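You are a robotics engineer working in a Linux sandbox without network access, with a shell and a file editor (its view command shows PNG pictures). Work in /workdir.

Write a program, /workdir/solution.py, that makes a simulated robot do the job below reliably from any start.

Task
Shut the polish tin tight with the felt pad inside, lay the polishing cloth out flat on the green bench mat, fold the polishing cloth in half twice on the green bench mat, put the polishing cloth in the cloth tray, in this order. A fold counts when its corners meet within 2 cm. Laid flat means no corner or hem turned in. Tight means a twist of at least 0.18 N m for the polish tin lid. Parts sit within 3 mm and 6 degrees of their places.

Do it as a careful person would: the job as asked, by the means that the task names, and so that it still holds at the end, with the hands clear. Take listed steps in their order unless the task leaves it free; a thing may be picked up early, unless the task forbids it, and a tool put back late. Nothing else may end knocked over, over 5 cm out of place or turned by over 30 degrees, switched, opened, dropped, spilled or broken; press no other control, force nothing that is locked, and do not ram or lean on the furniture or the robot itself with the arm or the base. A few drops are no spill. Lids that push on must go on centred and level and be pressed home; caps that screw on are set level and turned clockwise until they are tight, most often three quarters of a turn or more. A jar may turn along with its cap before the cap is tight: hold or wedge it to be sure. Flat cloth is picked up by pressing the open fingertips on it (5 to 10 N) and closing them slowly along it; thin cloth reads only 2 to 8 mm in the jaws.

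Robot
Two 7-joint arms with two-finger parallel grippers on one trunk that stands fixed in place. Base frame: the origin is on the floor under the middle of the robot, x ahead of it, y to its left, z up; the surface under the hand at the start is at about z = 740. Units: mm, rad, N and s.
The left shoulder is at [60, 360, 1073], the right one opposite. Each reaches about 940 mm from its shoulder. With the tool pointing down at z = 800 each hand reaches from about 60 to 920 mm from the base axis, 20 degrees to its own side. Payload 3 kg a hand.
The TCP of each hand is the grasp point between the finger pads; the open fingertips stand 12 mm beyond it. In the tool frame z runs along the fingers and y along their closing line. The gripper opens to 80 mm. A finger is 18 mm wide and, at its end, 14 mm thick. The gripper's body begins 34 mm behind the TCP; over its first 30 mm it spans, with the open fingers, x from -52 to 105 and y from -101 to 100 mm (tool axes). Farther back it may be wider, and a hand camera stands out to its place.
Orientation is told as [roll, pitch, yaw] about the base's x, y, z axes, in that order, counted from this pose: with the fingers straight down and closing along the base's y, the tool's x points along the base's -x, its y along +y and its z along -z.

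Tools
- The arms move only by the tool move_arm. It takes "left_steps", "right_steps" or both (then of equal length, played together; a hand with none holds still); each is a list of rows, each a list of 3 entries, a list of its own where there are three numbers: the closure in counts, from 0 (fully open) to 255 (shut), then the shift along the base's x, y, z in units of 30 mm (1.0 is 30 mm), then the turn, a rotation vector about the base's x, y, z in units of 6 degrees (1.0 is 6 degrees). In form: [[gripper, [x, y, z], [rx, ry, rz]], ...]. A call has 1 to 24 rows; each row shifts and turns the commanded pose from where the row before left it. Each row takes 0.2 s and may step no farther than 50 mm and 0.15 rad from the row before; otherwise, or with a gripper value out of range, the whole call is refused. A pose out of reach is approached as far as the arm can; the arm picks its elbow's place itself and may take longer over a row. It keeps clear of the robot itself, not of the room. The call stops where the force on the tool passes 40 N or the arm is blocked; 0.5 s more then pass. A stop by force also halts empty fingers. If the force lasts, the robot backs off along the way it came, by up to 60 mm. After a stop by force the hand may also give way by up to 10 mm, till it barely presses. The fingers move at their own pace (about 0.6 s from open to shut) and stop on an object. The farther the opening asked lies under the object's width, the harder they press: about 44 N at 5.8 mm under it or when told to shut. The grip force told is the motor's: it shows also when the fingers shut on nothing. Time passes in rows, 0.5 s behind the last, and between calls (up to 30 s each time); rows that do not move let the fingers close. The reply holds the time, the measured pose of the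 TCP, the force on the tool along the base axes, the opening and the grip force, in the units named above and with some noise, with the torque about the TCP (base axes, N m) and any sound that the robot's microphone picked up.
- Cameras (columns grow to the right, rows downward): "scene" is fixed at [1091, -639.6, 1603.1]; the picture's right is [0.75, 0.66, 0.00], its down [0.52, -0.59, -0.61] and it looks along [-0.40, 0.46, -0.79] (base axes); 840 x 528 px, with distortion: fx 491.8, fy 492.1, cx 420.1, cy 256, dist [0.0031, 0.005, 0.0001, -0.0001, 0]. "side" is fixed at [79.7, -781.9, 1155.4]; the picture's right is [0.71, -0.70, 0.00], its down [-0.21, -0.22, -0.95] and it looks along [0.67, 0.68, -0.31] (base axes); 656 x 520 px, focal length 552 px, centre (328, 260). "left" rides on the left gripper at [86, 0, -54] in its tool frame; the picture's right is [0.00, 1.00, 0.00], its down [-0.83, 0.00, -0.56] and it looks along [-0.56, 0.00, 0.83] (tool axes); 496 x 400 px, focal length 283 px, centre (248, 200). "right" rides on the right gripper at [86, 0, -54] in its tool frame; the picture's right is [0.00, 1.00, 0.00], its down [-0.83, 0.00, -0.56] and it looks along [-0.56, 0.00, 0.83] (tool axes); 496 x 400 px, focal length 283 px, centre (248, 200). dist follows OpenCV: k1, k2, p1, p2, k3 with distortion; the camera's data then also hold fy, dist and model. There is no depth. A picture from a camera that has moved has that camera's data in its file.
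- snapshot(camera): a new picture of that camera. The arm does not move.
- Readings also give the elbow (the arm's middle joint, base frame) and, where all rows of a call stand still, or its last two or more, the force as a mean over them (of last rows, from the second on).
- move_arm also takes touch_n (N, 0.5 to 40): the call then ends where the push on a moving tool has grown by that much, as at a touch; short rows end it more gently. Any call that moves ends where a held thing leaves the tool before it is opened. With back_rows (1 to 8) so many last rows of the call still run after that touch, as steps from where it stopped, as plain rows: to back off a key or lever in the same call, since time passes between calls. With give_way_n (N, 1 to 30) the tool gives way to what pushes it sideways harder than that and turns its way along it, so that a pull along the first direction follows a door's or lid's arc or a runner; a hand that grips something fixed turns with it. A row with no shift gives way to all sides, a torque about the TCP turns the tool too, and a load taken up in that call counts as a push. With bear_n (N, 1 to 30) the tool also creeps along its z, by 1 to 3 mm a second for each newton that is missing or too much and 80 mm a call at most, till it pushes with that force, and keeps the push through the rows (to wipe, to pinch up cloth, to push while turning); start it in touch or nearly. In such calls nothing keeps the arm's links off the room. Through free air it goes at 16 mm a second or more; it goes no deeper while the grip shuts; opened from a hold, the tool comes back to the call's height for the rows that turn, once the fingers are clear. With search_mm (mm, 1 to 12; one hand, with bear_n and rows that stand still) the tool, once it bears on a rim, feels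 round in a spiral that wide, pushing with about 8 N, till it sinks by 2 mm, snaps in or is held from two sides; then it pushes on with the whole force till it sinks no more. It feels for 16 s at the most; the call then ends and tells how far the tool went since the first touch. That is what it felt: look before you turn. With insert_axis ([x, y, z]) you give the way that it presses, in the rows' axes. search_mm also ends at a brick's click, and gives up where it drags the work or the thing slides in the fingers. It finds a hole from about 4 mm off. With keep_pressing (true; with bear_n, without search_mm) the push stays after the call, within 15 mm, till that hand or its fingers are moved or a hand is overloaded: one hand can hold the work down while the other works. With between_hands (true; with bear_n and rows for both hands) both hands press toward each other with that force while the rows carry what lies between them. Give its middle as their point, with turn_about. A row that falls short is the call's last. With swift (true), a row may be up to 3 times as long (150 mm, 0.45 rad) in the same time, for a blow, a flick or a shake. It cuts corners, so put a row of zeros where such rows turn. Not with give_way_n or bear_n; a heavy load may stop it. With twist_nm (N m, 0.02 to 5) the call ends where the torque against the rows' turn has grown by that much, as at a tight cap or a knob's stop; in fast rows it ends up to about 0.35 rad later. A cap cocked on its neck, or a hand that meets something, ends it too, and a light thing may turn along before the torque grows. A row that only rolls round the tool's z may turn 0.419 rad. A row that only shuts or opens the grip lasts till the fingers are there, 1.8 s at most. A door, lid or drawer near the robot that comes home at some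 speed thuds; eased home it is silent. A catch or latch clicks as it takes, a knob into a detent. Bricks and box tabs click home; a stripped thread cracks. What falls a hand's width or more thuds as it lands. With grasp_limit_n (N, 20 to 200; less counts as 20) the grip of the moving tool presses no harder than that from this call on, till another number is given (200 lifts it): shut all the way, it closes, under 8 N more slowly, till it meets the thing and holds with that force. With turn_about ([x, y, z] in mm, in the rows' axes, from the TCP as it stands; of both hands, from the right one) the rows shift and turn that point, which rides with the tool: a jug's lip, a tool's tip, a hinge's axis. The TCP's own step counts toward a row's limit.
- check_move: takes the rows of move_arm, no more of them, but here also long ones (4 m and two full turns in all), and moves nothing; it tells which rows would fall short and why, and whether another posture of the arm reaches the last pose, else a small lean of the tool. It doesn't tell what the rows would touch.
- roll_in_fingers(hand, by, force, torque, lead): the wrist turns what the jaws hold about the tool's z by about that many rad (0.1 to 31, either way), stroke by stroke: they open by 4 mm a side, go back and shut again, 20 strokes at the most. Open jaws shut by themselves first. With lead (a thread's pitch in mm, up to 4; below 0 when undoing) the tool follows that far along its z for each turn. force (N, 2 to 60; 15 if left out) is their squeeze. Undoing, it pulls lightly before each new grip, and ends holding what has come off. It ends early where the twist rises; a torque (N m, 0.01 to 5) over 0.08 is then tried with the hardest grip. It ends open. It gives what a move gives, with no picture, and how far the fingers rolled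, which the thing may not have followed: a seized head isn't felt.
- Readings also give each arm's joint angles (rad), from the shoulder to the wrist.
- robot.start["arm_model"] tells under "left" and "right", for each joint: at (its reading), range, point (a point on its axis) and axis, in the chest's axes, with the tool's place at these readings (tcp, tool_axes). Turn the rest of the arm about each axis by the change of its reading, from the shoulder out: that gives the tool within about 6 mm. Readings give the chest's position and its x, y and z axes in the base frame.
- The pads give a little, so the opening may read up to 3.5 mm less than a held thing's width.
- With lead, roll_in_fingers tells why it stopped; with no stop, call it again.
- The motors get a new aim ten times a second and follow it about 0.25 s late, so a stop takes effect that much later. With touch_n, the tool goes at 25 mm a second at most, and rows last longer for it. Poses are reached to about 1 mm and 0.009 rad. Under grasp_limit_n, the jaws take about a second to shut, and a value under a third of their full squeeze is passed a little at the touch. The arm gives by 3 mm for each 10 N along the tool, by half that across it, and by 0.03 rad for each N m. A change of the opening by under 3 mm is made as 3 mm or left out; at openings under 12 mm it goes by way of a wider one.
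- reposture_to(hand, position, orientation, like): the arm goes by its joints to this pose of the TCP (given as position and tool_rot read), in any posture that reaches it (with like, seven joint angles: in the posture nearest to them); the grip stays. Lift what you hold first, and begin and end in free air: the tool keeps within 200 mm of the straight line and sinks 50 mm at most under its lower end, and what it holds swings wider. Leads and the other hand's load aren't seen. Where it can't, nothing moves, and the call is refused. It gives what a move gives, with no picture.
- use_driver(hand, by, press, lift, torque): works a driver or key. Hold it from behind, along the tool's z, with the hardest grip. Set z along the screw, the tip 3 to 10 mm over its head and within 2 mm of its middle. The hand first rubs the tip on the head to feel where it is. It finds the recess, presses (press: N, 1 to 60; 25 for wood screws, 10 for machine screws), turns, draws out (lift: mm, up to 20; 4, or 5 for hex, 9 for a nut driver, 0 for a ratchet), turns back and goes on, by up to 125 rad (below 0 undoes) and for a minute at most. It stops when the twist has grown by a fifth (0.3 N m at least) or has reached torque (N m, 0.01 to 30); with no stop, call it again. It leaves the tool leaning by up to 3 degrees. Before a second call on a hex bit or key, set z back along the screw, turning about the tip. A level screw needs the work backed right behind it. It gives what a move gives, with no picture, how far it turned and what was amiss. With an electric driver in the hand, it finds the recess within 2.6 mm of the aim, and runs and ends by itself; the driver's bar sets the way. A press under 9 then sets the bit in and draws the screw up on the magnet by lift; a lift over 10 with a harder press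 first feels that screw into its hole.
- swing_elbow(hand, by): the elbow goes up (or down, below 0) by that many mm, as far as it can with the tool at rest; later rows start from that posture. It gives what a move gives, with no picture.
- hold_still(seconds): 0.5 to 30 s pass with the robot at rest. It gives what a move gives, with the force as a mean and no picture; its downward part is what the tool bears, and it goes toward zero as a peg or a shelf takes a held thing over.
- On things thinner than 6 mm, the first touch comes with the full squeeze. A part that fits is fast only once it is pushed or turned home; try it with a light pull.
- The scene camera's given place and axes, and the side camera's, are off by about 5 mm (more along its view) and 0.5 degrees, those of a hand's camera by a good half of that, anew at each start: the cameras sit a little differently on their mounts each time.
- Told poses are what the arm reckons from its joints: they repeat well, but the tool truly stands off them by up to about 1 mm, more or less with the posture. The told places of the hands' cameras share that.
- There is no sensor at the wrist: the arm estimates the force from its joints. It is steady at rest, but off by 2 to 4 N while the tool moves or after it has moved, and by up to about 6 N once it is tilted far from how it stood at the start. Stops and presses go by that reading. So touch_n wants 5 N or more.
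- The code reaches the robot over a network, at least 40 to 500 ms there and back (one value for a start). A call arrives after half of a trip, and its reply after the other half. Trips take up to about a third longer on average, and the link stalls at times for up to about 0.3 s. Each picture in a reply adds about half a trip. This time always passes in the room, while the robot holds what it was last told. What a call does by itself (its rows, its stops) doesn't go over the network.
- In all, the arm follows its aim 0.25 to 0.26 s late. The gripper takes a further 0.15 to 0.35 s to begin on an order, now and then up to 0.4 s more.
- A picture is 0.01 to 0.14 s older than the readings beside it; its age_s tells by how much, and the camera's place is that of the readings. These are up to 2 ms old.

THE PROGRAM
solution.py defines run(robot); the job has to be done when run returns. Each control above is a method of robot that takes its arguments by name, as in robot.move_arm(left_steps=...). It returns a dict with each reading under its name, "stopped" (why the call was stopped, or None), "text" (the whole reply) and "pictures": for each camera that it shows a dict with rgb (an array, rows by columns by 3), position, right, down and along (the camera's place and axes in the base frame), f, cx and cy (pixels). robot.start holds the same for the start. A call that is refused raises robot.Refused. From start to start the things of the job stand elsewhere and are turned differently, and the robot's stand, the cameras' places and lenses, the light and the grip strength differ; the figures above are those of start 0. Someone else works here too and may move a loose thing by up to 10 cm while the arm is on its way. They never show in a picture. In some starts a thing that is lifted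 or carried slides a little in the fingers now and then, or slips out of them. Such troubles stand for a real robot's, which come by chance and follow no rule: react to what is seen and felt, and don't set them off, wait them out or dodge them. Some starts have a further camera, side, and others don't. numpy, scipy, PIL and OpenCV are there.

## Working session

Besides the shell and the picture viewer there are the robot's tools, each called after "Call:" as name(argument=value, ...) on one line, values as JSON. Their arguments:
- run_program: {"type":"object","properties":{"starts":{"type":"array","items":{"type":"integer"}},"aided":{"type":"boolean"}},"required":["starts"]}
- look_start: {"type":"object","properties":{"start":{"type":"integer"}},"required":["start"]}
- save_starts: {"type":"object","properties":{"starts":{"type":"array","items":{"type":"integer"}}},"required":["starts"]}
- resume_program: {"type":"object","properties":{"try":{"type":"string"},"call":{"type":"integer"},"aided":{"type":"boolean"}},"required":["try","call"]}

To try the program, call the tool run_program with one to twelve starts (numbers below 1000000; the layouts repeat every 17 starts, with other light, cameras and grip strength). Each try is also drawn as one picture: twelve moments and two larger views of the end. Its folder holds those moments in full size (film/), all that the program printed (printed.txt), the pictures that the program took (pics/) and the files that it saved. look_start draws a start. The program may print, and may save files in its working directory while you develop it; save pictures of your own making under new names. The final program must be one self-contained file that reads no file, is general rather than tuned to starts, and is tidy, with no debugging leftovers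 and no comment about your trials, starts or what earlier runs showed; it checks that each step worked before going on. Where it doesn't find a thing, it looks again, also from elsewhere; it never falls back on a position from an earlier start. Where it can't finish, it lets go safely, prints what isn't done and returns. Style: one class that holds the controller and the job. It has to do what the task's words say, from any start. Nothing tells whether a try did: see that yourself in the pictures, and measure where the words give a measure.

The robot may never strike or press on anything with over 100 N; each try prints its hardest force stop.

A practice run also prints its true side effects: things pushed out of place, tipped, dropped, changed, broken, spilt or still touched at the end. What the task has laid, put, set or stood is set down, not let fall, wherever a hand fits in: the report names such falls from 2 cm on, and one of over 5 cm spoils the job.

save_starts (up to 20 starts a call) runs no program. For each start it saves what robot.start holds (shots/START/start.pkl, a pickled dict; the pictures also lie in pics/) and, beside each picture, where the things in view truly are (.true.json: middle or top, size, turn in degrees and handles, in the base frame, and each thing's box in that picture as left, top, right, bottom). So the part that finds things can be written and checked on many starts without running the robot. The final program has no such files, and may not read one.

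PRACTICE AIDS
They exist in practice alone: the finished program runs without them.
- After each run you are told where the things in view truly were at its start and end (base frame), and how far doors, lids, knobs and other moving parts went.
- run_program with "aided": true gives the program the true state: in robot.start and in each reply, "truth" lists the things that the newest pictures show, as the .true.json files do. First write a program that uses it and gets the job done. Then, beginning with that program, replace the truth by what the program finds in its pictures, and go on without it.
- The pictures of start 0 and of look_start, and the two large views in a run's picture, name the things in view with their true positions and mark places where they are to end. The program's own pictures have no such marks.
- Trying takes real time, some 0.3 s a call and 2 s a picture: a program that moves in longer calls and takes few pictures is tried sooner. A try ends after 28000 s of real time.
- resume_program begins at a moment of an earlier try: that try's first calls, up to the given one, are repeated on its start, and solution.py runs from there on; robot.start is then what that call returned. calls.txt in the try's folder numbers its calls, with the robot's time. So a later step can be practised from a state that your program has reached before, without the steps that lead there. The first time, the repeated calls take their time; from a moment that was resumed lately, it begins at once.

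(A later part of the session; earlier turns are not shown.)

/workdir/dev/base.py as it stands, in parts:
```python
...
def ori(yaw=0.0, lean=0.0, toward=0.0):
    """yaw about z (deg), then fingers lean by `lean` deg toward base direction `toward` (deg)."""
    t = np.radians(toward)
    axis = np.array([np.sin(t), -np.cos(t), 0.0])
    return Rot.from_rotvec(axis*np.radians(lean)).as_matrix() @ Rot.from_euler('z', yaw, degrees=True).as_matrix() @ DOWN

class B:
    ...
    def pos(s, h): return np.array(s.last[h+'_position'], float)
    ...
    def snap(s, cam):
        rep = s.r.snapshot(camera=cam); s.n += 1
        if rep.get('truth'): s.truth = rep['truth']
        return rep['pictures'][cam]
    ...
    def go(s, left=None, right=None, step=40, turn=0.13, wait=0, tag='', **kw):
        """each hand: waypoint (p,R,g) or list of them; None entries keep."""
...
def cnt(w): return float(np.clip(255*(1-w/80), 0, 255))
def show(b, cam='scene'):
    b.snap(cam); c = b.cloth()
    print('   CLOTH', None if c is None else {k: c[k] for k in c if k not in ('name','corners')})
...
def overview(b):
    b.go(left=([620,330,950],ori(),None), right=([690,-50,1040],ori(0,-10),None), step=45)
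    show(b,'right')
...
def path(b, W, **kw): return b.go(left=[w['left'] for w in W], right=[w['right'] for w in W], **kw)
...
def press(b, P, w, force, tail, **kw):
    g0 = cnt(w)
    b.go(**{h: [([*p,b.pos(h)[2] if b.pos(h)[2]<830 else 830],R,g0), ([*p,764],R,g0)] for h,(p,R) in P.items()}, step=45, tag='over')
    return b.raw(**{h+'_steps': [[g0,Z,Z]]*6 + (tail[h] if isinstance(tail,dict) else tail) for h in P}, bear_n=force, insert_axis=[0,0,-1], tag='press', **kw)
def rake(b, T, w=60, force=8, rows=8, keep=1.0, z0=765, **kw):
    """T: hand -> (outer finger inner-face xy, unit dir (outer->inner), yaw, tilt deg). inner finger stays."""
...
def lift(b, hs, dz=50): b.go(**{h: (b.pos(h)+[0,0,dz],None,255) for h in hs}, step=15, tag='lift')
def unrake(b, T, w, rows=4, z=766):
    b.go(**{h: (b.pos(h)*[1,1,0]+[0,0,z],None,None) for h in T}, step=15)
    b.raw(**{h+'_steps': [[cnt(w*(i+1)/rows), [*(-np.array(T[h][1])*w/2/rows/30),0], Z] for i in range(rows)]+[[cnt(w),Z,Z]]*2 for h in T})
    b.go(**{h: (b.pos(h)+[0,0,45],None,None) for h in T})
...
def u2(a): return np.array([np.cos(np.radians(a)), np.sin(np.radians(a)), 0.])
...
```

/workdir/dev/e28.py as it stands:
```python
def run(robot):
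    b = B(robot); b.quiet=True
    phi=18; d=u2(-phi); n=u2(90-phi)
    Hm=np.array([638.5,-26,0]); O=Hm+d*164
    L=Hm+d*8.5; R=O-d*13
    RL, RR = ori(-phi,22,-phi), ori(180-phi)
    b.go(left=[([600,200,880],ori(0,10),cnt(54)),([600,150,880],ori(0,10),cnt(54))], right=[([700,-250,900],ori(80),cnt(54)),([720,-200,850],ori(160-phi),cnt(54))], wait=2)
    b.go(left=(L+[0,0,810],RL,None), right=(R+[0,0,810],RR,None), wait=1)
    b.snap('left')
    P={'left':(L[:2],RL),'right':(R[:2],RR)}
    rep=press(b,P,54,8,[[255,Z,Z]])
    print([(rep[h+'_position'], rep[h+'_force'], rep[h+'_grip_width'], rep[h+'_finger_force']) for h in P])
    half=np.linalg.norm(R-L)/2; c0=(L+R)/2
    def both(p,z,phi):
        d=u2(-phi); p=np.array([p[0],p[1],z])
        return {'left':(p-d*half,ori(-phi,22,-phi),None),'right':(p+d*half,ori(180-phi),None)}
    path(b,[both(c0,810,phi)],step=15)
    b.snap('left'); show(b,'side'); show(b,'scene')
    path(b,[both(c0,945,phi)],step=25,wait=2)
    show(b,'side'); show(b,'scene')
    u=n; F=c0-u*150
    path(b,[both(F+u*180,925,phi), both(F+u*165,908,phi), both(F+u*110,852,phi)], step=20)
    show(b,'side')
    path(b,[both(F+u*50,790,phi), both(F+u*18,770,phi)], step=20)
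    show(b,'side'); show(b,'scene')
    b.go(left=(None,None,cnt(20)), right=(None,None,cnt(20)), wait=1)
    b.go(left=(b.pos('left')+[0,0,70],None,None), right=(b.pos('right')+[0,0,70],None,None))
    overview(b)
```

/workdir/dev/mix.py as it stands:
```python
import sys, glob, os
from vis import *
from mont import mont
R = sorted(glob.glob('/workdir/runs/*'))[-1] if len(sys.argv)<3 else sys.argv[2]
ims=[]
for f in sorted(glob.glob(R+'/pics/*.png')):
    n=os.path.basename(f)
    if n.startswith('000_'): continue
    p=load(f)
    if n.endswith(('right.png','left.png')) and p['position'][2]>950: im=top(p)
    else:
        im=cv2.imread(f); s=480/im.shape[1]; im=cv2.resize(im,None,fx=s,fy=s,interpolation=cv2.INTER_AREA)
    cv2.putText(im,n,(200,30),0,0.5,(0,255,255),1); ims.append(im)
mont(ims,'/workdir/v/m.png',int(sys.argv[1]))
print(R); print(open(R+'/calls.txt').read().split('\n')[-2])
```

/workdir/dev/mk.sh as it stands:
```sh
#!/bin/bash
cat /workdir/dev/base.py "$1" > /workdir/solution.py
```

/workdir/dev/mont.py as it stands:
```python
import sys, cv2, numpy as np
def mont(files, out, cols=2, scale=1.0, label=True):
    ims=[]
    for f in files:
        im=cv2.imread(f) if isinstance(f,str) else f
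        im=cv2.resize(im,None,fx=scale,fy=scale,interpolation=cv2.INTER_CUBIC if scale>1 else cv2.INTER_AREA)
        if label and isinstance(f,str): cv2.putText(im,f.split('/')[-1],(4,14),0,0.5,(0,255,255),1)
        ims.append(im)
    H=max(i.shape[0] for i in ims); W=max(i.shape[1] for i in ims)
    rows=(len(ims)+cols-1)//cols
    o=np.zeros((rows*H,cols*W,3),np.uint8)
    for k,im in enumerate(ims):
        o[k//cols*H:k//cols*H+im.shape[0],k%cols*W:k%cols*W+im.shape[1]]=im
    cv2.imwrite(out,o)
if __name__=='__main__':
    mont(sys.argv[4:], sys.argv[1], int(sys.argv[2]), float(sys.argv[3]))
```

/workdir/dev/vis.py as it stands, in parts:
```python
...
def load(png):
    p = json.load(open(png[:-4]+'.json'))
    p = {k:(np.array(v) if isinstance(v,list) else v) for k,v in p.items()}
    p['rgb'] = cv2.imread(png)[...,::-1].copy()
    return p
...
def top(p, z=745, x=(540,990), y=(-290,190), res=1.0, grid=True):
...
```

Call:
resume_program(try="runs/033_start0", call=139, aided=true)

```text
start 0: the program ran to its end; ended at 291 s after 21 calls; force stops 0; side effects: none; picture: runs/034_start0/film.png
truly, at the start (base frame, mm): polish tin middle [675.0, 250.0, 760.0], turned -78.0 degrees; felt pad middle [795.0, 379.0, 746.0], turned -65.0 degrees; polish tin lid middle [816.0, 239.0, 746.0], turned -101.0 degrees; polishing cloth middle [765.0, -29.0, 759.0], its own corners [[660.0, 30.0, 745.0], [696.0, -147.0, 745.0], [853.0, -97.0, 745.0], [822.0, 87.0, 745.0]], 33% lying open; green bench mat top [765.0, -50.0, 744.0], turned -90.0 degrees; cloth tray top [765.0, -415.0, 744.0], turned -90.0 degrees; cloth tray middle [765.0, -415.0, 755.0], turned -90.0 degrees
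truly, at the end (base frame, mm): polish tin middle [675.0, 250.0, 760.0], turned -78.0 degrees; felt pad middle [795.0, 379.0, 746.0], turned -65.0 degrees; polish tin lid middle [816.0, 239.0, 746.0], turned -101.0 degrees; polishing cloth middle [732.0, -108.0, 759.0], its own corners [[636.0, -9.0, 751.0], [648.0, -40.0, 745.0], [767.0, -121.0, 745.0], [778.0, -2.0, 745.0]], 31% lying open; green bench mat top [765.0, -50.0, 744.0], turned -90.0 degrees; cloth tray top [765.0, -415.0, 744.0], turned -90.0 degrees
[([647.0, -29.3, 761.2], [-0.1, -0.1, 8.1], 5.2, 5.7), ([782.9, -73.2, 759.0], [-2.6, -1.7, 7.5], 6.3, 15.2)]
   CLOTH {'centre': [723.0, -50.0, 757.0], 'top_z': 806.0, 'own_corners': [[675.0, 112.0, 749.0], [609.0, -159.0, 746.0], [622.0, -190.0, 745.0], [702.0, 122.0, 746.0]], 'lies_open': 0.46}
   CLOTH {'centre': [723.0, -50.0, 757.0], 'top_z': 806.0, 'own_corners': [[675.0, 112.0, 749.0], [609.0, -159.0, 746.0], [622.0, -190.0, 745.0], [702.0, 122.0, 746.0]], 'lies_open': 0.46}
   CLOTH {'centre': [749.0, -57.0, 840.0], 'top_z': 946.0, 'own_corners': [[644.0, -3.0, 780.0], [646.0, -43.0, 777.0], [755.0, -118.0, 745.0], [771.0, 5.0, 745.0]], 'lies_open': 0.15}
   CLOTH {'centre': [748.0, -58.0, 840.0], 'top_z': 946.0, 'own_corners': [[641.0, -9.0, 779.0], [646.0, -42.0, 777.0], [755.0, -118.0, 745.0], [771.0, 5.0, 745.0]], 'lies_open': 0.15}
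   CLOTH {'centre': [748.0, -60.0, 782.0], 'top_z': 854.0, 'own_corners': [[642.0, 3.0, 746.0], [649.0, -39.0, 745.0], [767.0, -121.0, 746.0], [771.0, 5.0, 746.0]], 'lies_open': 0.22}
   CLOTH {'centre': [732.0, -109.0, 759.0], 'top_z': 804.0, 'own_corners': [[636.0, -9.0, 751.0], [648.0, -40.0, 745.0], [767.0, -121.0, 745.0], [779.0, -3.0, 745.0]], 'lies_open': 0.29}
   CLOTH {'centre': [732.0, -109.0, 759.0], 'top_z': 804.0, 'own_corners': [[636.0, -9.0, 751.0], [648.0, -40.0, 745.0], [767.0, -121.0, 745.0], [779.0, -3.0, 745.0]], 'lies_open': 0.29}
   CLOTH {'centre': [732.0, -108.0, 759.0], 'top_z': 801.0, 'own_corners': [[636.0, -9.0, 751.0], [648.0, -40.0, 745.0], [767.0, -121.0, 745.0], [778.0, -2.0, 745.0]], 'lies_open': 0.31}
```

```bash
cd /workdir/dev && python3 mix.py 4
```

```text
/workdir/runs/034_start0
160 291.1 s snapshot
```

View /workdir/v/m.png

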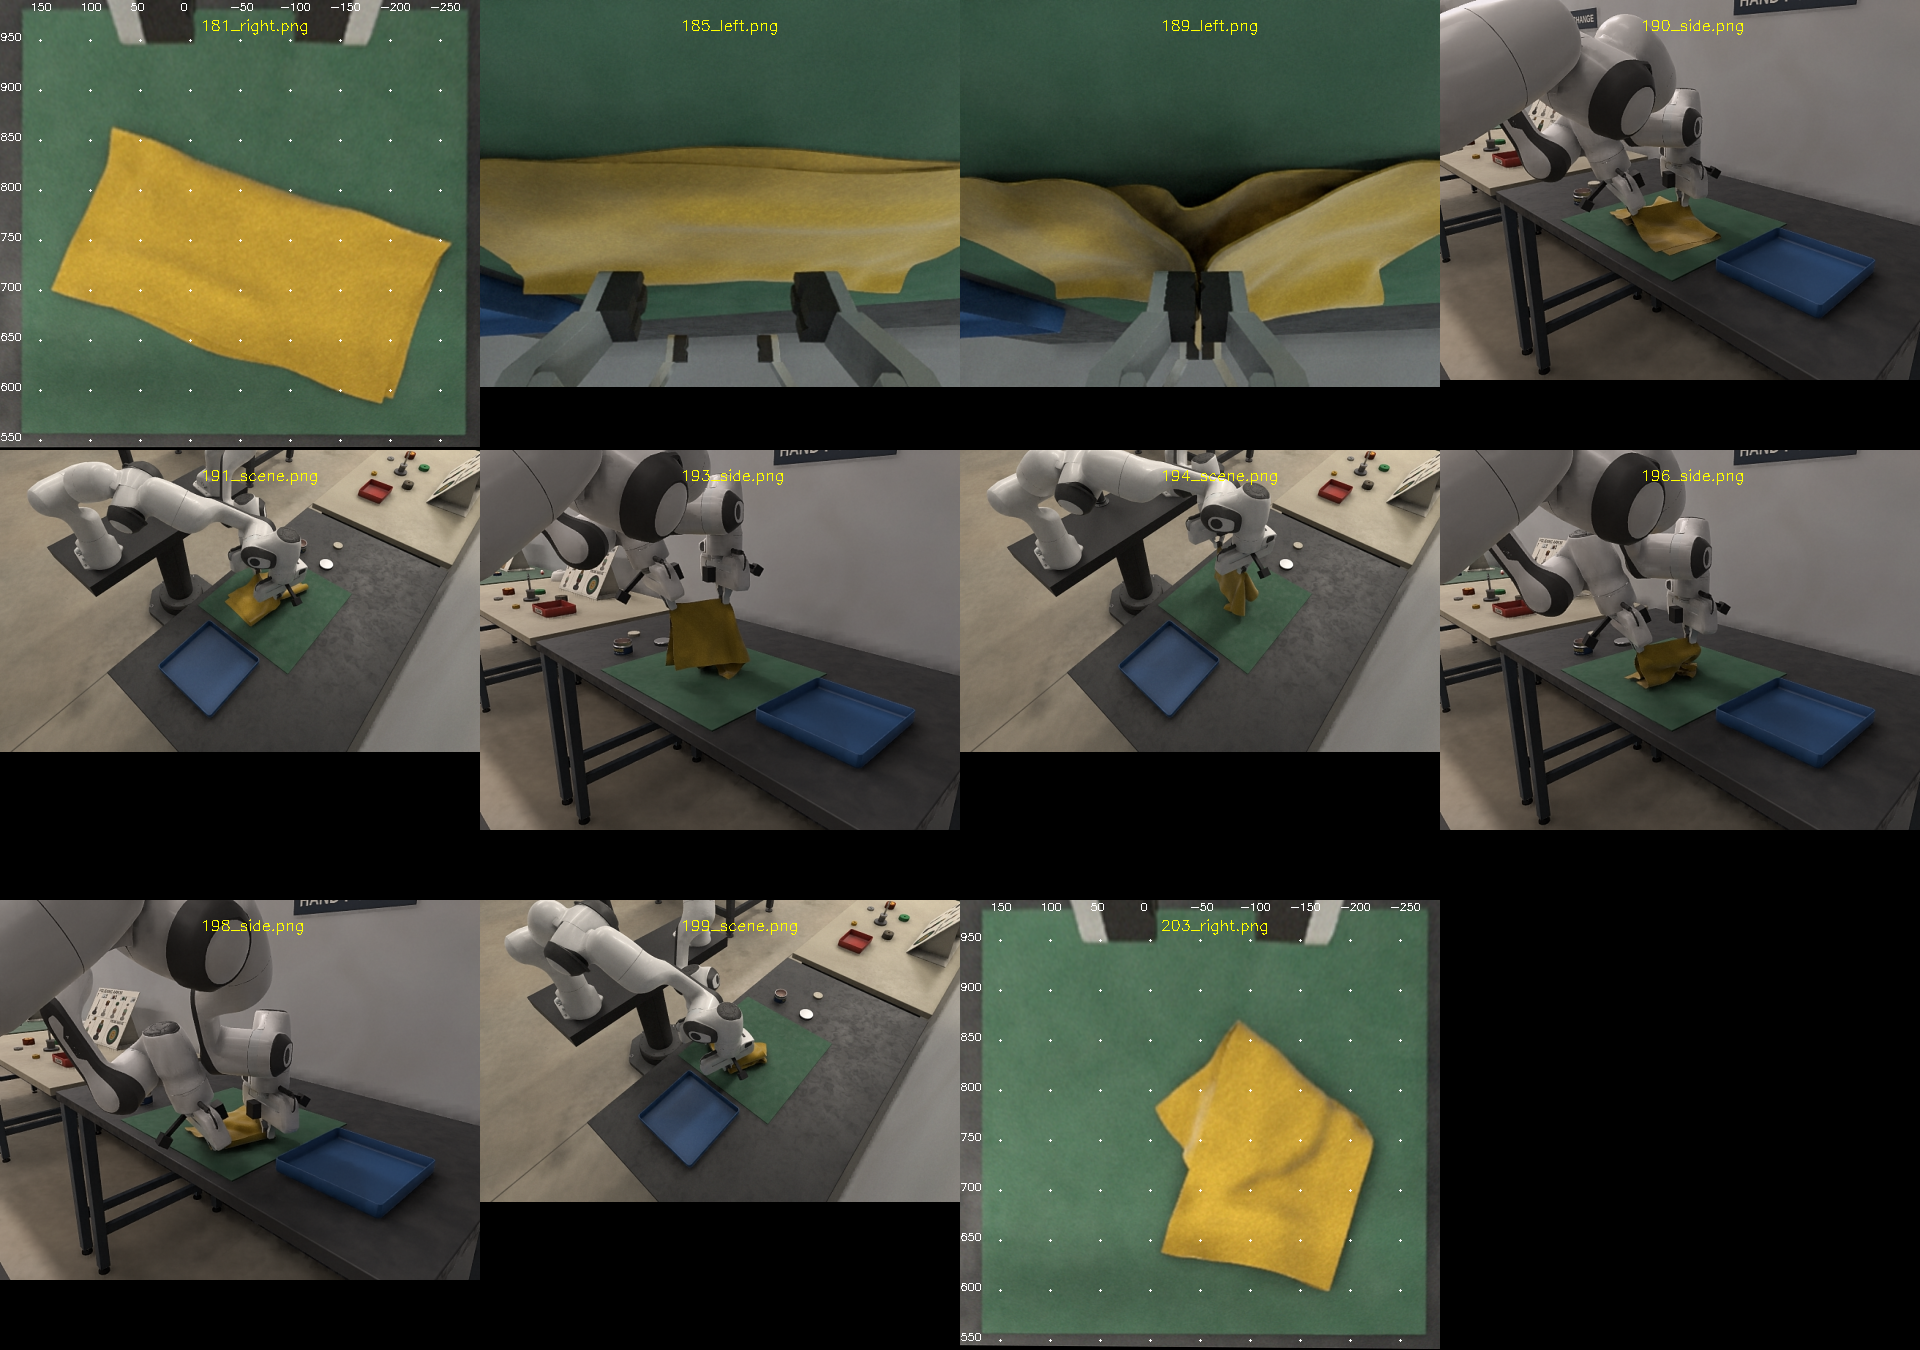

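```bash
cd /workdir/dev && grep -n "press(\|rake(\|nip(\|pinch3(" e1[5-9].py e2[0-6].py | cut -c1-220; python3 -c "
from vis import *
p=load('../runs/034_start0/pics/185_left.png')
im=top(p,z=746.5,x=(600,720),y=(-110,60),res=0.2,grid=False)
d=np.array([.951,-.309]);n=np.array([.309,.951])
c=np.array([647,-29.3])-3.85*d
for s in (-1,1):
  for w0,w1 in ((27,41),):
    a=c+n*s*w0;b=c+n*s*w1
    f=lambda q:(int((60-q[1])/.2),int((720-q[0])/.2))
    cv2.line(im,f(a),f(b),(0,0,255),1)
cv2.imwrite('../v/t.png',im)
"
```

```text
e15.py:6:    press(b, P, 54, 8, [[255,Z,Z]])
e16.py:5:    press(b, P, 70, 8, [[255,Z,Z]])
e17.py:4:    rake(b, T, 66, 10)
e18.py:5:    rake(b, T, 50, 10)
e19.py:5:        rep = rake(b, T, w, force, rows=6)
e19.py:10:        unrake(b, T, w)
e20.py:7:        rep = press(b, P, 0, 8, [[255,Z,Z]]*3)
e21.py:6:    press(b, P, 54, 8, [[255,Z,Z]])
e23.py:9:        rep = nip(b, T, s, w)
e24.py:5:    nip(b, {'left': ([675,111],-90,5)})
e24.py:10:    nip(b, {'right': ([570,-5],0,12)}, s=20)
e26.py:7:    press(b, P, 0, 4, [[255,[-4/30,0,0],Z]]*5)
e26.py:11:    rep = press(b, P, 54, 8, [[255,Z,Z]])
```

View /workdir/v/t.png

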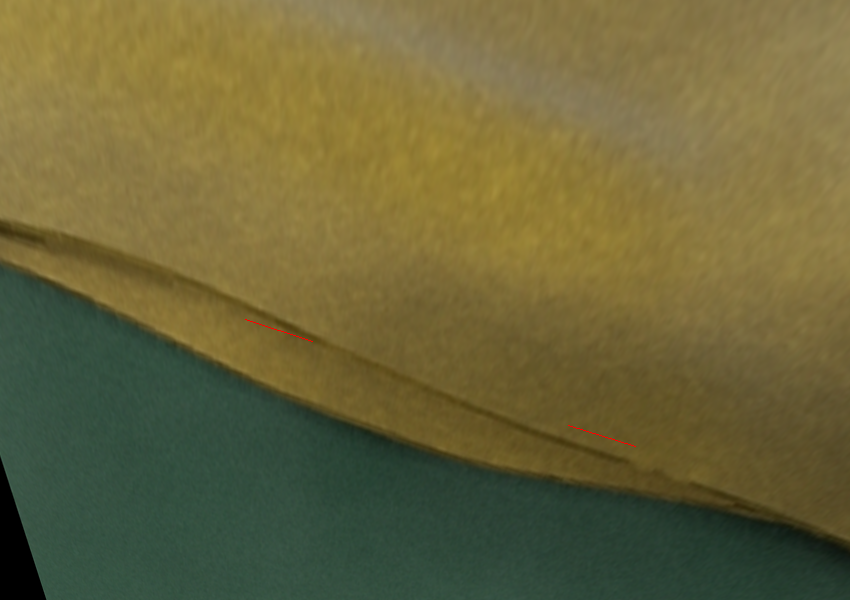

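```bash
cd /workdir/dev && cat > e29.py <<'EOF'
def run(robot):
    b = B(robot); b.quiet=True
    phi=18; d=u2(-phi); n=u2(90-phi)
    Hm=np.array([638.5,-26,0])
    L=Hm+d*14; RL=ori(-phi,8,-phi)
    b.go(left=[([600,200,880],ori(0,10),cnt(54)),([600,150,880],ori(0,10),cnt(54))], right=[([700,-250,900],ori(0),cnt(54)),([720,-300,900],ori(0),cnt(54))], wait=2)
    b.go(left=(L+[0,0,810],RL,None), wait=1)
    P={'left':(L[:2],RL)}
    rep=press(b,P,54,28,[[255,Z,Z]])
    print([(rep[h+'_position'], rep[h+'_force'], rep[h+'_grip_width'], rep[h+'_finger_force']) for h in P])
    b.snap('left')
    lift(b,['left'],60)
    print(b.last['left_grip_width'])
    b.snap('left'); show(b,'side')
EOF
./mk.sh e29.py
```

```text
(no output)
```

Call:
resume_program(try="runs/033_start0", call=139, aided=true)

```text
start 0: the program ran to its end; ended at 272 s after 8 calls; force stops 0; side effects: polish cloth is still touched; picture: runs/035_start0/film.png
truly, at the start (base frame, mm): polish tin middle [675.0, 250.0, 760.0], turned -78.0 degrees; felt pad middle [795.0, 379.0, 746.0], turned -65.0 degrees; polish tin lid middle [816.0, 239.0, 746.0], turned -101.0 degrees; polishing cloth middle [765.0, -29.0, 759.0], its own corners [[660.0, 30.0, 745.0], [696.0, -147.0, 745.0], [853.0, -97.0, 745.0], [822.0, 87.0, 745.0]], 33% lying open; green bench mat top [765.0, -50.0, 744.0], turned -90.0 degrees; cloth tray top [765.0, -415.0, 744.0], turned -90.0 degrees; cloth tray middle [765.0, -415.0, 755.0], turned -90.0 degrees
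truly, at the end (base frame, mm): polish tin middle [675.0, 250.0, 760.0], turned -78.0 degrees; felt pad middle [795.0, 379.0, 746.0], turned -65.0 degrees; polish tin lid middle [816.0, 239.0, 746.0], turned -101.0 degrees; polishing cloth middle [709.0, -54.0, 753.0], its own corners [[656.0, 112.0, 747.0], [577.0, -140.0, 746.0], [591.0, -196.0, 746.0], [702.0, 123.0, 746.0]], 52% lying open; green bench mat top [765.0, -50.0, 744.0], turned -90.0 degrees; cloth tray top [765.0, -415.0, 744.0], turned -90.0 degrees; cloth tray middle [765.0, -415.0, 755.0], turned -90.0 degrees
[([654.8, -32.7, 759.7], [-4.9, 1.3, 28.1], 4.6, 13.9)]
2.9
   CLOTH {'centre': [709.0, -54.0, 753.0], 'top_z': 807.0, 'own_corners': [[656.0, 112.0, 747.0], [577.0, -140.0, 746.0], [591.0, -196.0, 746.0], [702.0, 123.0, 746.0]], 'lies_open': 0.52}
```

```bash
cd /workdir/dev && python3 mix.py 4
```

```text
/workdir/runs/035_start0
147 271.4 s snapshot
```

View /workdir/v/m.png

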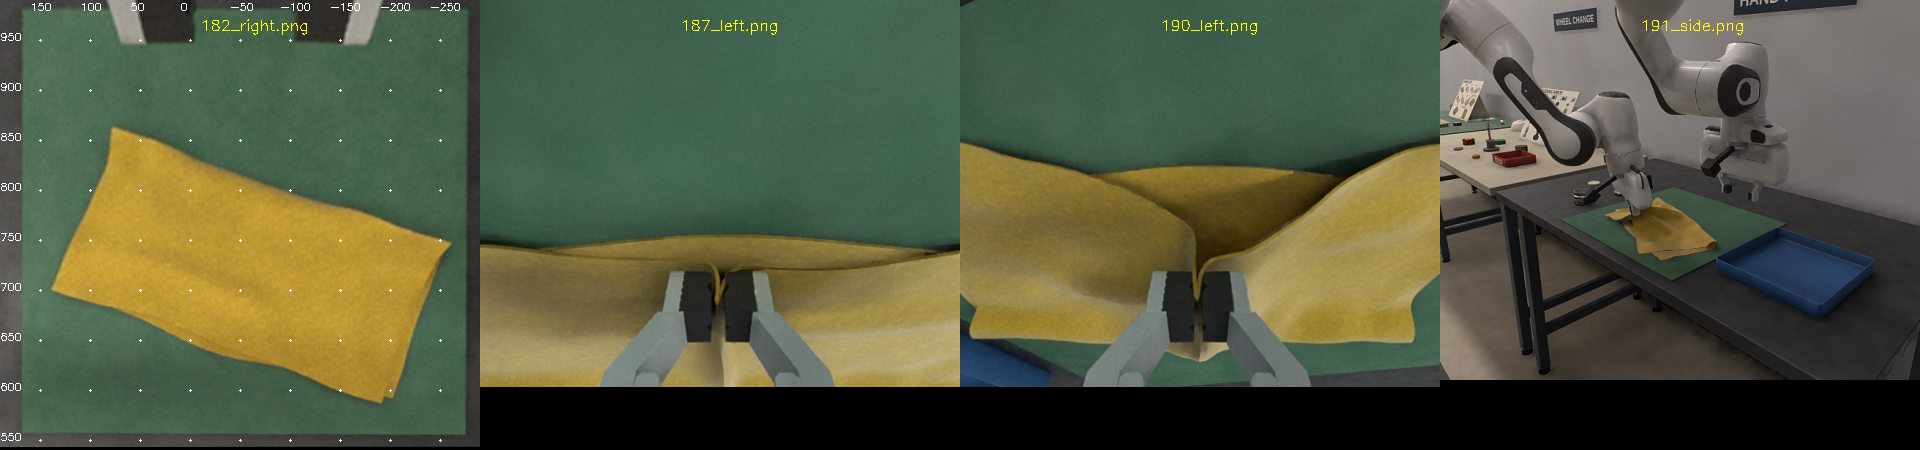

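```bash
cd /workdir/dev && sed -e 's/Hm=np.array(\[638.5,-26,0\]); O=Hm+d\*164/Hm=np.array([632.4,-25,0]); O=Hm+d*170/' -e 's/L=Hm+d\*8.5/L=Hm+d*6.3/' -e 's/press(b,P,54,8/press(b,P,48,8/' e28.py > e30.py && ./mk.sh e30.py && grep -n "Hm" e30.py
```

```text
4:    Hm=np.array([632.4,-25,0]); O=Hm+d*170
5:    L=Hm+d*6.3; R=O-d*13
```

Call:
resume_program(try="runs/033_start0", call=139, aided=true)

```text
start 0: the program ran to its end; ended at 290 s after 21 calls; force stops 1, the hardest at 40 N; side effects: none; picture: runs/036_start0/film.png
truly, at the start (base frame, mm): polish tin middle [675.0, 250.0, 760.0], turned -78.0 degrees; felt pad middle [795.0, 379.0, 746.0], turned -65.0 degrees; polish tin lid middle [816.0, 239.0, 746.0], turned -101.0 degrees; polishing cloth middle [765.0, -29.0, 759.0], its own corners [[660.0, 30.0, 745.0], [696.0, -147.0, 745.0], [853.0, -97.0, 745.0], [822.0, 87.0, 745.0]], 33% lying open; green bench mat top [765.0, -50.0, 744.0], turned -90.0 degrees; cloth tray top [765.0, -415.0, 744.0], turned -90.0 degrees; cloth tray middle [765.0, -415.0, 755.0], turned -90.0 degrees
truly, at the end (base frame, mm): polish tin middle [675.0, 250.0, 760.0], turned -78.0 degrees; felt pad middle [795.0, 379.0, 746.0], turned -65.0 degrees; polish tin lid middle [816.0, 239.0, 746.0], turned -101.0 degrees; polishing cloth middle [700.0, -121.0, 751.0], its own corners [[659.0, -1.0, 756.0], [646.0, -44.0, 745.0], [658.0, -22.0, 745.0], [658.0, -12.0, 745.0]], 27% lying open; green bench mat top [765.0, -50.0, 744.0], turned -90.0 degrees; cloth tray top [765.0, -415.0, 744.0], turned -90.0 degrees
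[5] press t=270.6 real=14 stop=stopped in row 7 (left hand): the force on the tool passed its limit a
     l p=[638.9, -28.1, 759.6] r=[0.004, -0.396, -0.312] F=[1.4, -1.1, 0.3] M=[-0.08, -0.25, 0.03] w=2.2 ff=17.8
     r p=[782.5, -74.6, 759.1] r=[-0.004, 0.007, 2.817] F=[-0.7, 1.3, 2.7] M=[-0.14, 0.07, 0.01] w=2.4 ff=7.1
     stops so far: 1, the hardest at 40 N
[([638.9, -28.1, 759.6], [1.4, -1.1, 0.3], 2.2, 17.8), ([782.5, -74.6, 759.1], [-0.7, 1.3, 2.7], 2.4, 7.1)]
   CLOTH {'centre': [718.0, -50.0, 764.0], 'top_z': 816.0, 'own_corners': [[681.0, 112.0, 750.0], [602.0, -149.0, 749.0], [605.0, -161.0, 745.0], [687.0, 104.0, 745.0]], 'lies_open': 0.42}
   CLOTH {'centre': [718.0, -50.0, 764.0], 'top_z': 816.0, 'own_corners': [[681.0, 112.0, 750.0], [602.0, -149.0, 749.0], [605.0, -161.0, 745.0], [687.0, 104.0, 745.0]], 'lies_open': 0.42}
   CLOTH {'centre': [721.0, -50.0, 861.0], 'top_z': 950.0, 'own_corners': [[655.0, 9.0, 782.0], [644.0, -56.0, 782.0], [651.0, -34.0, 779.0], [654.0, -14.0, 779.0]], 'lies_open': 0.11}
   CLOTH {'centre': [720.0, -52.0, 861.0], 'top_z': 950.0, 'own_corners': [[652.0, -3.0, 780.0], [644.0, -64.0, 783.0], [649.0, -41.0, 779.0], [652.0, -23.0, 779.0]], 'lies_open': 0.09}
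   CLOTH {'centre': [710.0, -81.0, 784.0], 'top_z': 858.0, 'own_corners': [[653.0, 3.0, 757.0], [646.0, -44.0, 745.0], [656.0, -19.0, 745.0], [658.0, -8.0, 745.0]], 'lies_open': 0.16}
   CLOTH {'centre': [700.0, -121.0, 752.0], 'top_z': 779.0, 'own_corners': [[659.0, -1.0, 756.0], [646.0, -44.0, 745.0], [658.0, -22.0, 745.0], [658.0, -12.0, 746.0]], 'lies_open': 0.26}
   CLOTH {'centre': [700.0, -121.0, 752.0], 'top_z': 779.0, 'own_corners': [[659.0, -1.0, 756.0], [646.0, -44.0, 745.0], [658.0, -22.0, 745.0], [658.0, -13.0, 746.0]], 'lies_open': 0.26}
   CLOTH {'centre': [700.0, -121.0, 751.0], 'top_z': 777.0, 'own_corners': [[659.0, -1.0, 756.0], [646.0, -44.0, 745.0], [658.0, -22.0, 745.0], [658.0, -12.0, 745.0]], 'lies_open': 0.27}
```

```bash
cd /workdir/dev && python3 mix.py 4
```

```text
/workdir/runs/036_start0
160 289.5 s snapshot
```

View /workdir/v/m.png

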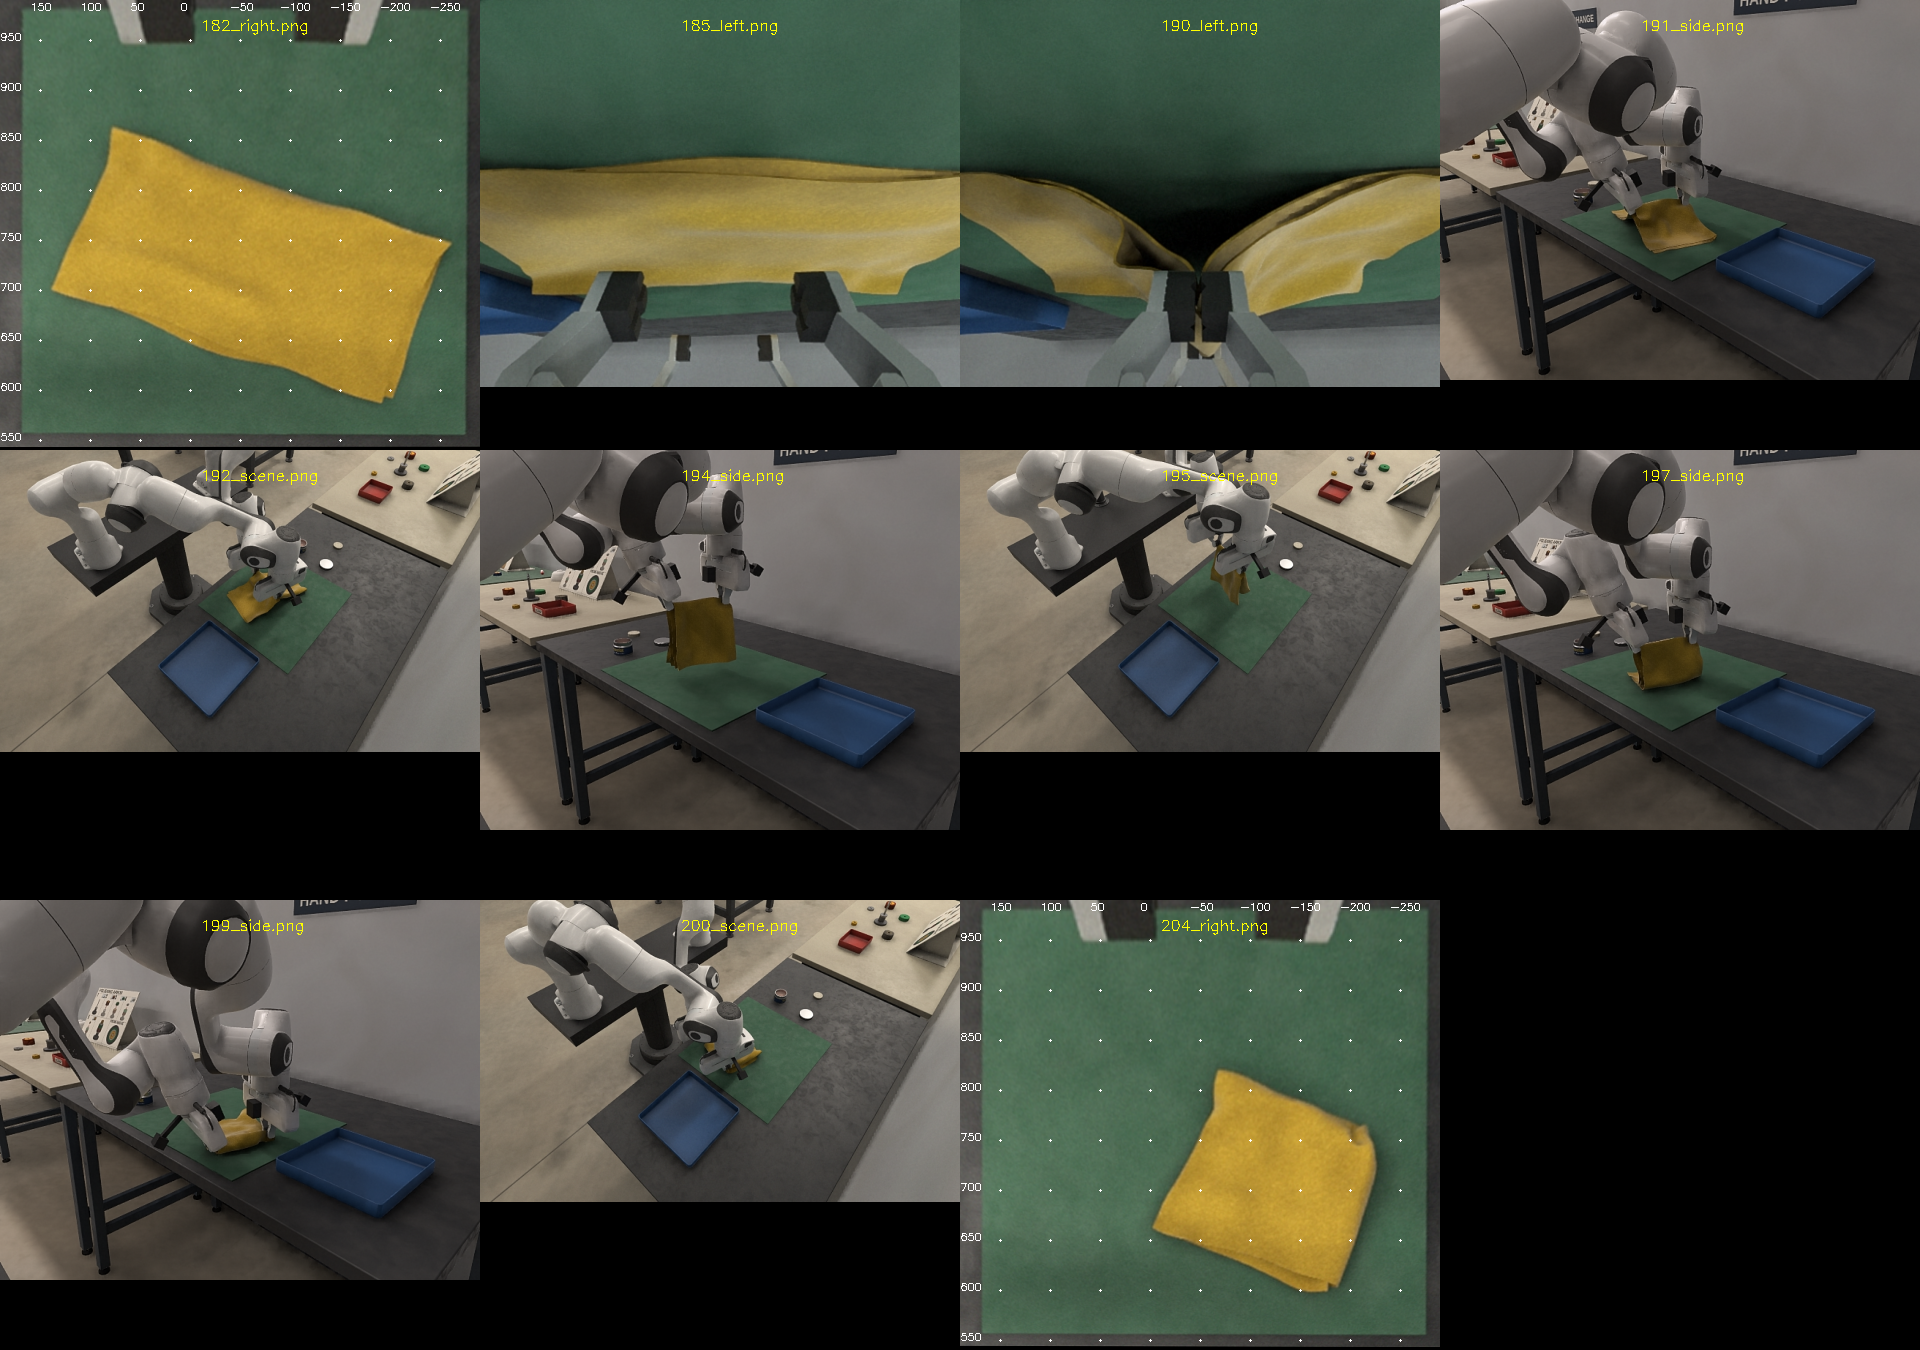

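```bash
cd /workdir/dev && tail -23 ../runs/036_start0/calls.txt | tr '\n' ';'; cat > e31.py <<'EOF'
def run(robot):
    b = B(robot); b.quiet=True
    phi=18; d=u2(-phi); n=u2(90-phi)
    L,R=b.pos('left'),b.pos('right')
    half=np.linalg.norm((R-L)[:2])/2+1; c0=(L+R)/2*[1,1,0]
    def both(p,z,phi):
        d=u2(-phi); p=np.array([p[0],p[1],z])
        return {'left':(p-d*half,ori(-phi,22,-phi),None),'right':(p+d*half,ori(180-phi),None)}
    u=n; F=c0-u*135+d*0
    path(b,[both(F+u*245,935,phi)],step=20,wait=3)
    show(b,'side')
    path(b,[both(F+u*215,912,phi), both(F+u*165,880,phi), both(F+u*115,840,phi)], step=15)
    show(b,'side')
    path(b,[both(F+u*70,795,phi), both(F+u*45,778,phi), both(F+u*18,772,phi)], step=15)
    show(b,'side')
    b.go(left=(None,None,cnt(20)), right=(None,None,cnt(20)), wait=1)
    b.go(left=(b.pos('left')+[0,0,70],None,None), right=(b.pos('right')+[0,0,70],None,None))
    overview(b)
EOF
./mk.sh e31.py
```

```text
138 256.5 s move_arm;139 256.6 s snapshot;140 261.7 s move_arm;141 263.5 s move_arm;142 263.5 s snapshot;143 264.9 s move_arm;144 270.6 s move_arm;145 272.1 s move_arm;146 272.2 s snapshot;147 272.4 s snapshot;148 272.5 s snapshot;149 274.8 s move_arm;150 274.9 s snapshot;151 275.0 s snapshot;152 278.0 s move_arm;153 278.1 s snapshot;154 280.3 s move_arm;155 280.4 s snapshot;156 280.5 s snapshot;157 282.7 s move_arm;158 284.5 s move_arm;159 289.4 s move_arm;160 289.5 s snapshot;
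```

Call:
resume_program(try="runs/036_start0", call=149, aided=true)

```text
start 0: the program ran to its end; ended at 291 s after 10 calls; force stops 1, the hardest at 40 N; side effects: none; picture: runs/037_start0/film.png
truly, at the start (base frame, mm): polish tin middle [675.0, 250.0, 760.0], turned -78.0 degrees; felt pad middle [795.0, 379.0, 746.0], turned -65.0 degrees; polish tin lid middle [816.0, 239.0, 746.0], turned -101.0 degrees; polishing cloth middle [765.0, -29.0, 759.0], its own corners [[660.0, 30.0, 745.0], [696.0, -147.0, 745.0], [853.0, -97.0, 745.0], [822.0, 87.0, 745.0]], 33% lying open; green bench mat top [765.0, -50.0, 744.0], turned -90.0 degrees; cloth tray top [765.0, -415.0, 744.0], turned -90.0 degrees; cloth tray middle [765.0, -415.0, 755.0], turned -90.0 degrees
truly, at the end (base frame, mm): polish tin middle [675.0, 250.0, 760.0], turned -78.0 degrees; felt pad middle [795.0, 379.0, 746.0], turned -65.0 degrees; polish tin lid middle [816.0, 239.0, 746.0], turned -101.0 degrees; polishing cloth middle [706.0, -103.0, 751.0], its own corners [[660.0, 11.0, 759.0], [669.0, -10.0, 745.0], [661.0, -6.0, 747.0], [661.0, 1.0, 749.0]], 26% lying open; green bench mat top [765.0, -50.0, 744.0], turned -90.0 degrees; cloth tray top [765.0, -415.0, 744.0], turned -90.0 degrees
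[1]  t=276.2 real=4 stop=None
     l p=[655.3, 25.1, 940.2] r=[0.003, -0.379, -0.321] F=[0.9, -0.6, -0.4] M=[0.05, -0.08, 0.05] w=2.2 ff=17.7
     r p=[793.5, -34.7, 941.6] r=[0.0, -0.003, 2.831] F=[-0.6, 2.3, -0.5] M=[-0.13, 0.3, 0.0] w=1.9 ff=44.2
     right hand out of reach, approached as far as the arm can: row 3 (row 3: the arm is stretched; short by 15.0 mm and 0.0 rad) | stops so far: 1, the hardest at 40 N
   CLOTH {'centre': [737.0, -5.0, 857.0], 'top_z': 946.0, 'own_corners': [[673.0, 47.0, 775.0], [669.0, 7.0, 771.0], [670.0, 21.0, 774.0], [673.0, 33.0, 774.0]], 'lies_open': 0.09}
[3]  t=277.4 real=7 stop=None
     l p=[657.0, 31.4, 933.4] r=[0.0, -0.386, -0.319] F=[0.7, -1.8, -1.7] M=[-0.03, -0.16, 0.08] w=2.2 ff=17.6
     r p=[793.5, -34.5, 940.7] r=[0.0, -0.003, 2.831] F=[-0.6, 2.0, -0.4] M=[-0.08, 0.24, 0.01] w=1.9 ff=43.4
     right hand out of reach, approached as far as the arm can: row 1 (row 1: the arm is stretched; short by 11.0 mm and 0.0 rad) | stops so far: 1, the hardest at 40 N
   CLOTH {'centre': [739.0, -5.0, 854.0], 'top_z': 945.0, 'own_corners': [[686.0, 45.0, 768.0], [676.0, 1.0, 765.0], [672.0, 18.0, 768.0], [678.0, 28.0, 768.0]], 'lies_open': 0.09}
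   CLOTH {'centre': [705.0, -102.0, 752.0], 'top_z': 779.0, 'own_corners': [[660.0, 11.0, 759.0], [669.0, -10.0, 745.0], [661.0, -5.0, 747.0], [662.0, 2.0, 748.0]], 'lies_open': 0.25}
   CLOTH {'centre': [706.0, -103.0, 751.0], 'top_z': 773.0, 'own_corners': [[660.0, 11.0, 759.0], [669.0, -10.0, 745.0], [661.0, -6.0, 747.0], [661.0, 1.0, 749.0]], 'lies_open': 0.26}
```

```bash
cd /workdir/dev && python3 mix.py 4
```

```text
/workdir/runs/037_start0
159 290.9 s snapshot
```

View /workdir/v/m.png

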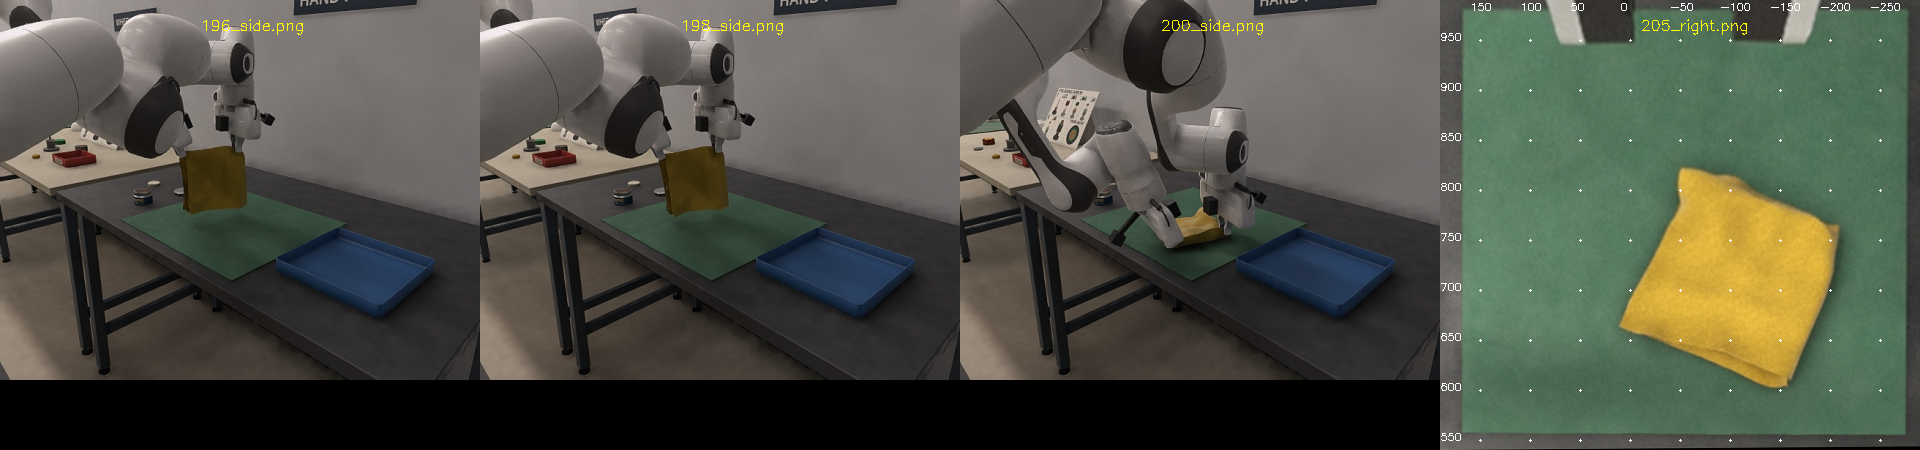

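```bash
cd /workdir/dev && cat > e32.py <<'EOF'
def run(robot):
    b = B(robot); b.quiet=True
    phi=18; d=u2(-phi); n=u2(90-phi)
    o=np.array([684,-187.])-n[:2]*6
    T={'right':(o,n[:2],-phi,5)}
    b.go(right=([690,-170,850],ori(-phi),cnt(40)))
    b.snap('right')
    rep=rake(b,T,40,8,rows=4)
    print(rep['right_position'],rep['right_grip_width'],rep['right_finger_force'])
    b.snap('right')
    p=b.pos('right')
    b.go(right=[(p+[0,-5,30],ori(-phi),255),([710,-200,825],ori(-phi),255)],step=15)
    b.snap('right'); show(b,'side')
    b.go(right=[([750,-280,835],ori(-5),255),([765,-350,830],ori(),255)],step=15)
    show(b,'side')
    b.go(right=[([765,-430,795],ori(),255),([765,-472,768],ori(),255)],step=15)
    show(b,'side'); b.snap('right')
    unrake(b,{'right':(o,np.array([0,1.]),0,0)},30,z=766)
    b.go(right=([690,-415,1000],ori(0,-10),None))
    show(b,'scene'); b.snap('side')
EOF
./mk.sh e32.py
```

```text
(no output)
```

Call:
resume_program(try="runs/037_start0", call=159, aided=true)

```text
start 0: the program ran to its end; ended at 311 s after 19 calls; force stops 0; side effects: none; picture: runs/038_start0/film.png
truly, at the start (base frame, mm): polish tin middle [675.0, 250.0, 760.0], turned -78.0 degrees; felt pad middle [795.0, 379.0, 746.0], turned -65.0 degrees; polish tin lid middle [816.0, 239.0, 746.0], turned -101.0 degrees; polishing cloth middle [765.0, -29.0, 759.0], its own corners [[660.0, 30.0, 745.0], [696.0, -147.0, 745.0], [853.0, -97.0, 745.0], [822.0, 87.0, 745.0]], 33% lying open; green bench mat top [765.0, -50.0, 744.0], turned -90.0 degrees; cloth tray top [765.0, -415.0, 744.0], turned -90.0 degrees; cloth tray middle [765.0, -415.0, 755.0], turned -90.0 degrees
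truly, at the end (base frame, mm): polish tin middle [675.0, 250.0, 760.0], turned -78.0 degrees; felt pad middle [795.0, 379.0, 746.0], turned -65.0 degrees; polish tin lid middle [816.0, 239.0, 746.0], turned -101.0 degrees; polishing cloth middle [748.0, -412.0, 749.0], its own corners [[651.0, -341.0, 760.0], [669.0, -342.0, 745.0], [665.0, -342.0, 746.0], [662.0, -338.0, 748.0]], 27% lying open; green bench mat top [765.0, -50.0, 744.0], turned -90.0 degrees; cloth tray top [765.0, -415.0, 744.0], turned -90.0 degrees; cloth tray middle [765.0, -415.0, 755.0], turned -90.0 degrees
[696.5, -158.9, 761.4] 6.1 23.3
   CLOTH {'centre': [708.0, -144.0, 769.0], 'top_z': 825.0, 'own_corners': [[637.0, -54.0, 759.0], [653.0, -65.0, 745.0], [644.0, -63.0, 746.0], [643.0, -57.0, 748.0]], 'lies_open': 0.22}
   CLOTH {'centre': [751.0, -299.0, 778.0], 'top_z': 835.0, 'own_corners': [[659.0, -230.0, 753.0], [677.0, -238.0, 745.0], [668.0, -239.0, 746.0], [666.0, -234.0, 747.0]], 'lies_open': 0.21}
   CLOTH {'centre': [748.0, -410.0, 750.0], 'top_z': 775.0, 'own_corners': [[652.0, -339.0, 758.0], [671.0, -339.0, 745.0], [667.0, -339.0, 747.0], [664.0, -335.0, 748.0]], 'lies_open': 0.25}
   CLOTH {'centre': [748.0, -412.0, 749.0], 'top_z': 770.0, 'own_corners': [[651.0, -341.0, 760.0], [669.0, -342.0, 745.0], [665.0, -342.0, 746.0], [662.0, -338.0, 748.0]], 'lies_open': 0.27}
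```

```bash
cd /workdir/dev && python3 mix.py 4
```

```text
/workdir/runs/038_start0
178 311.1 s snapshot
```

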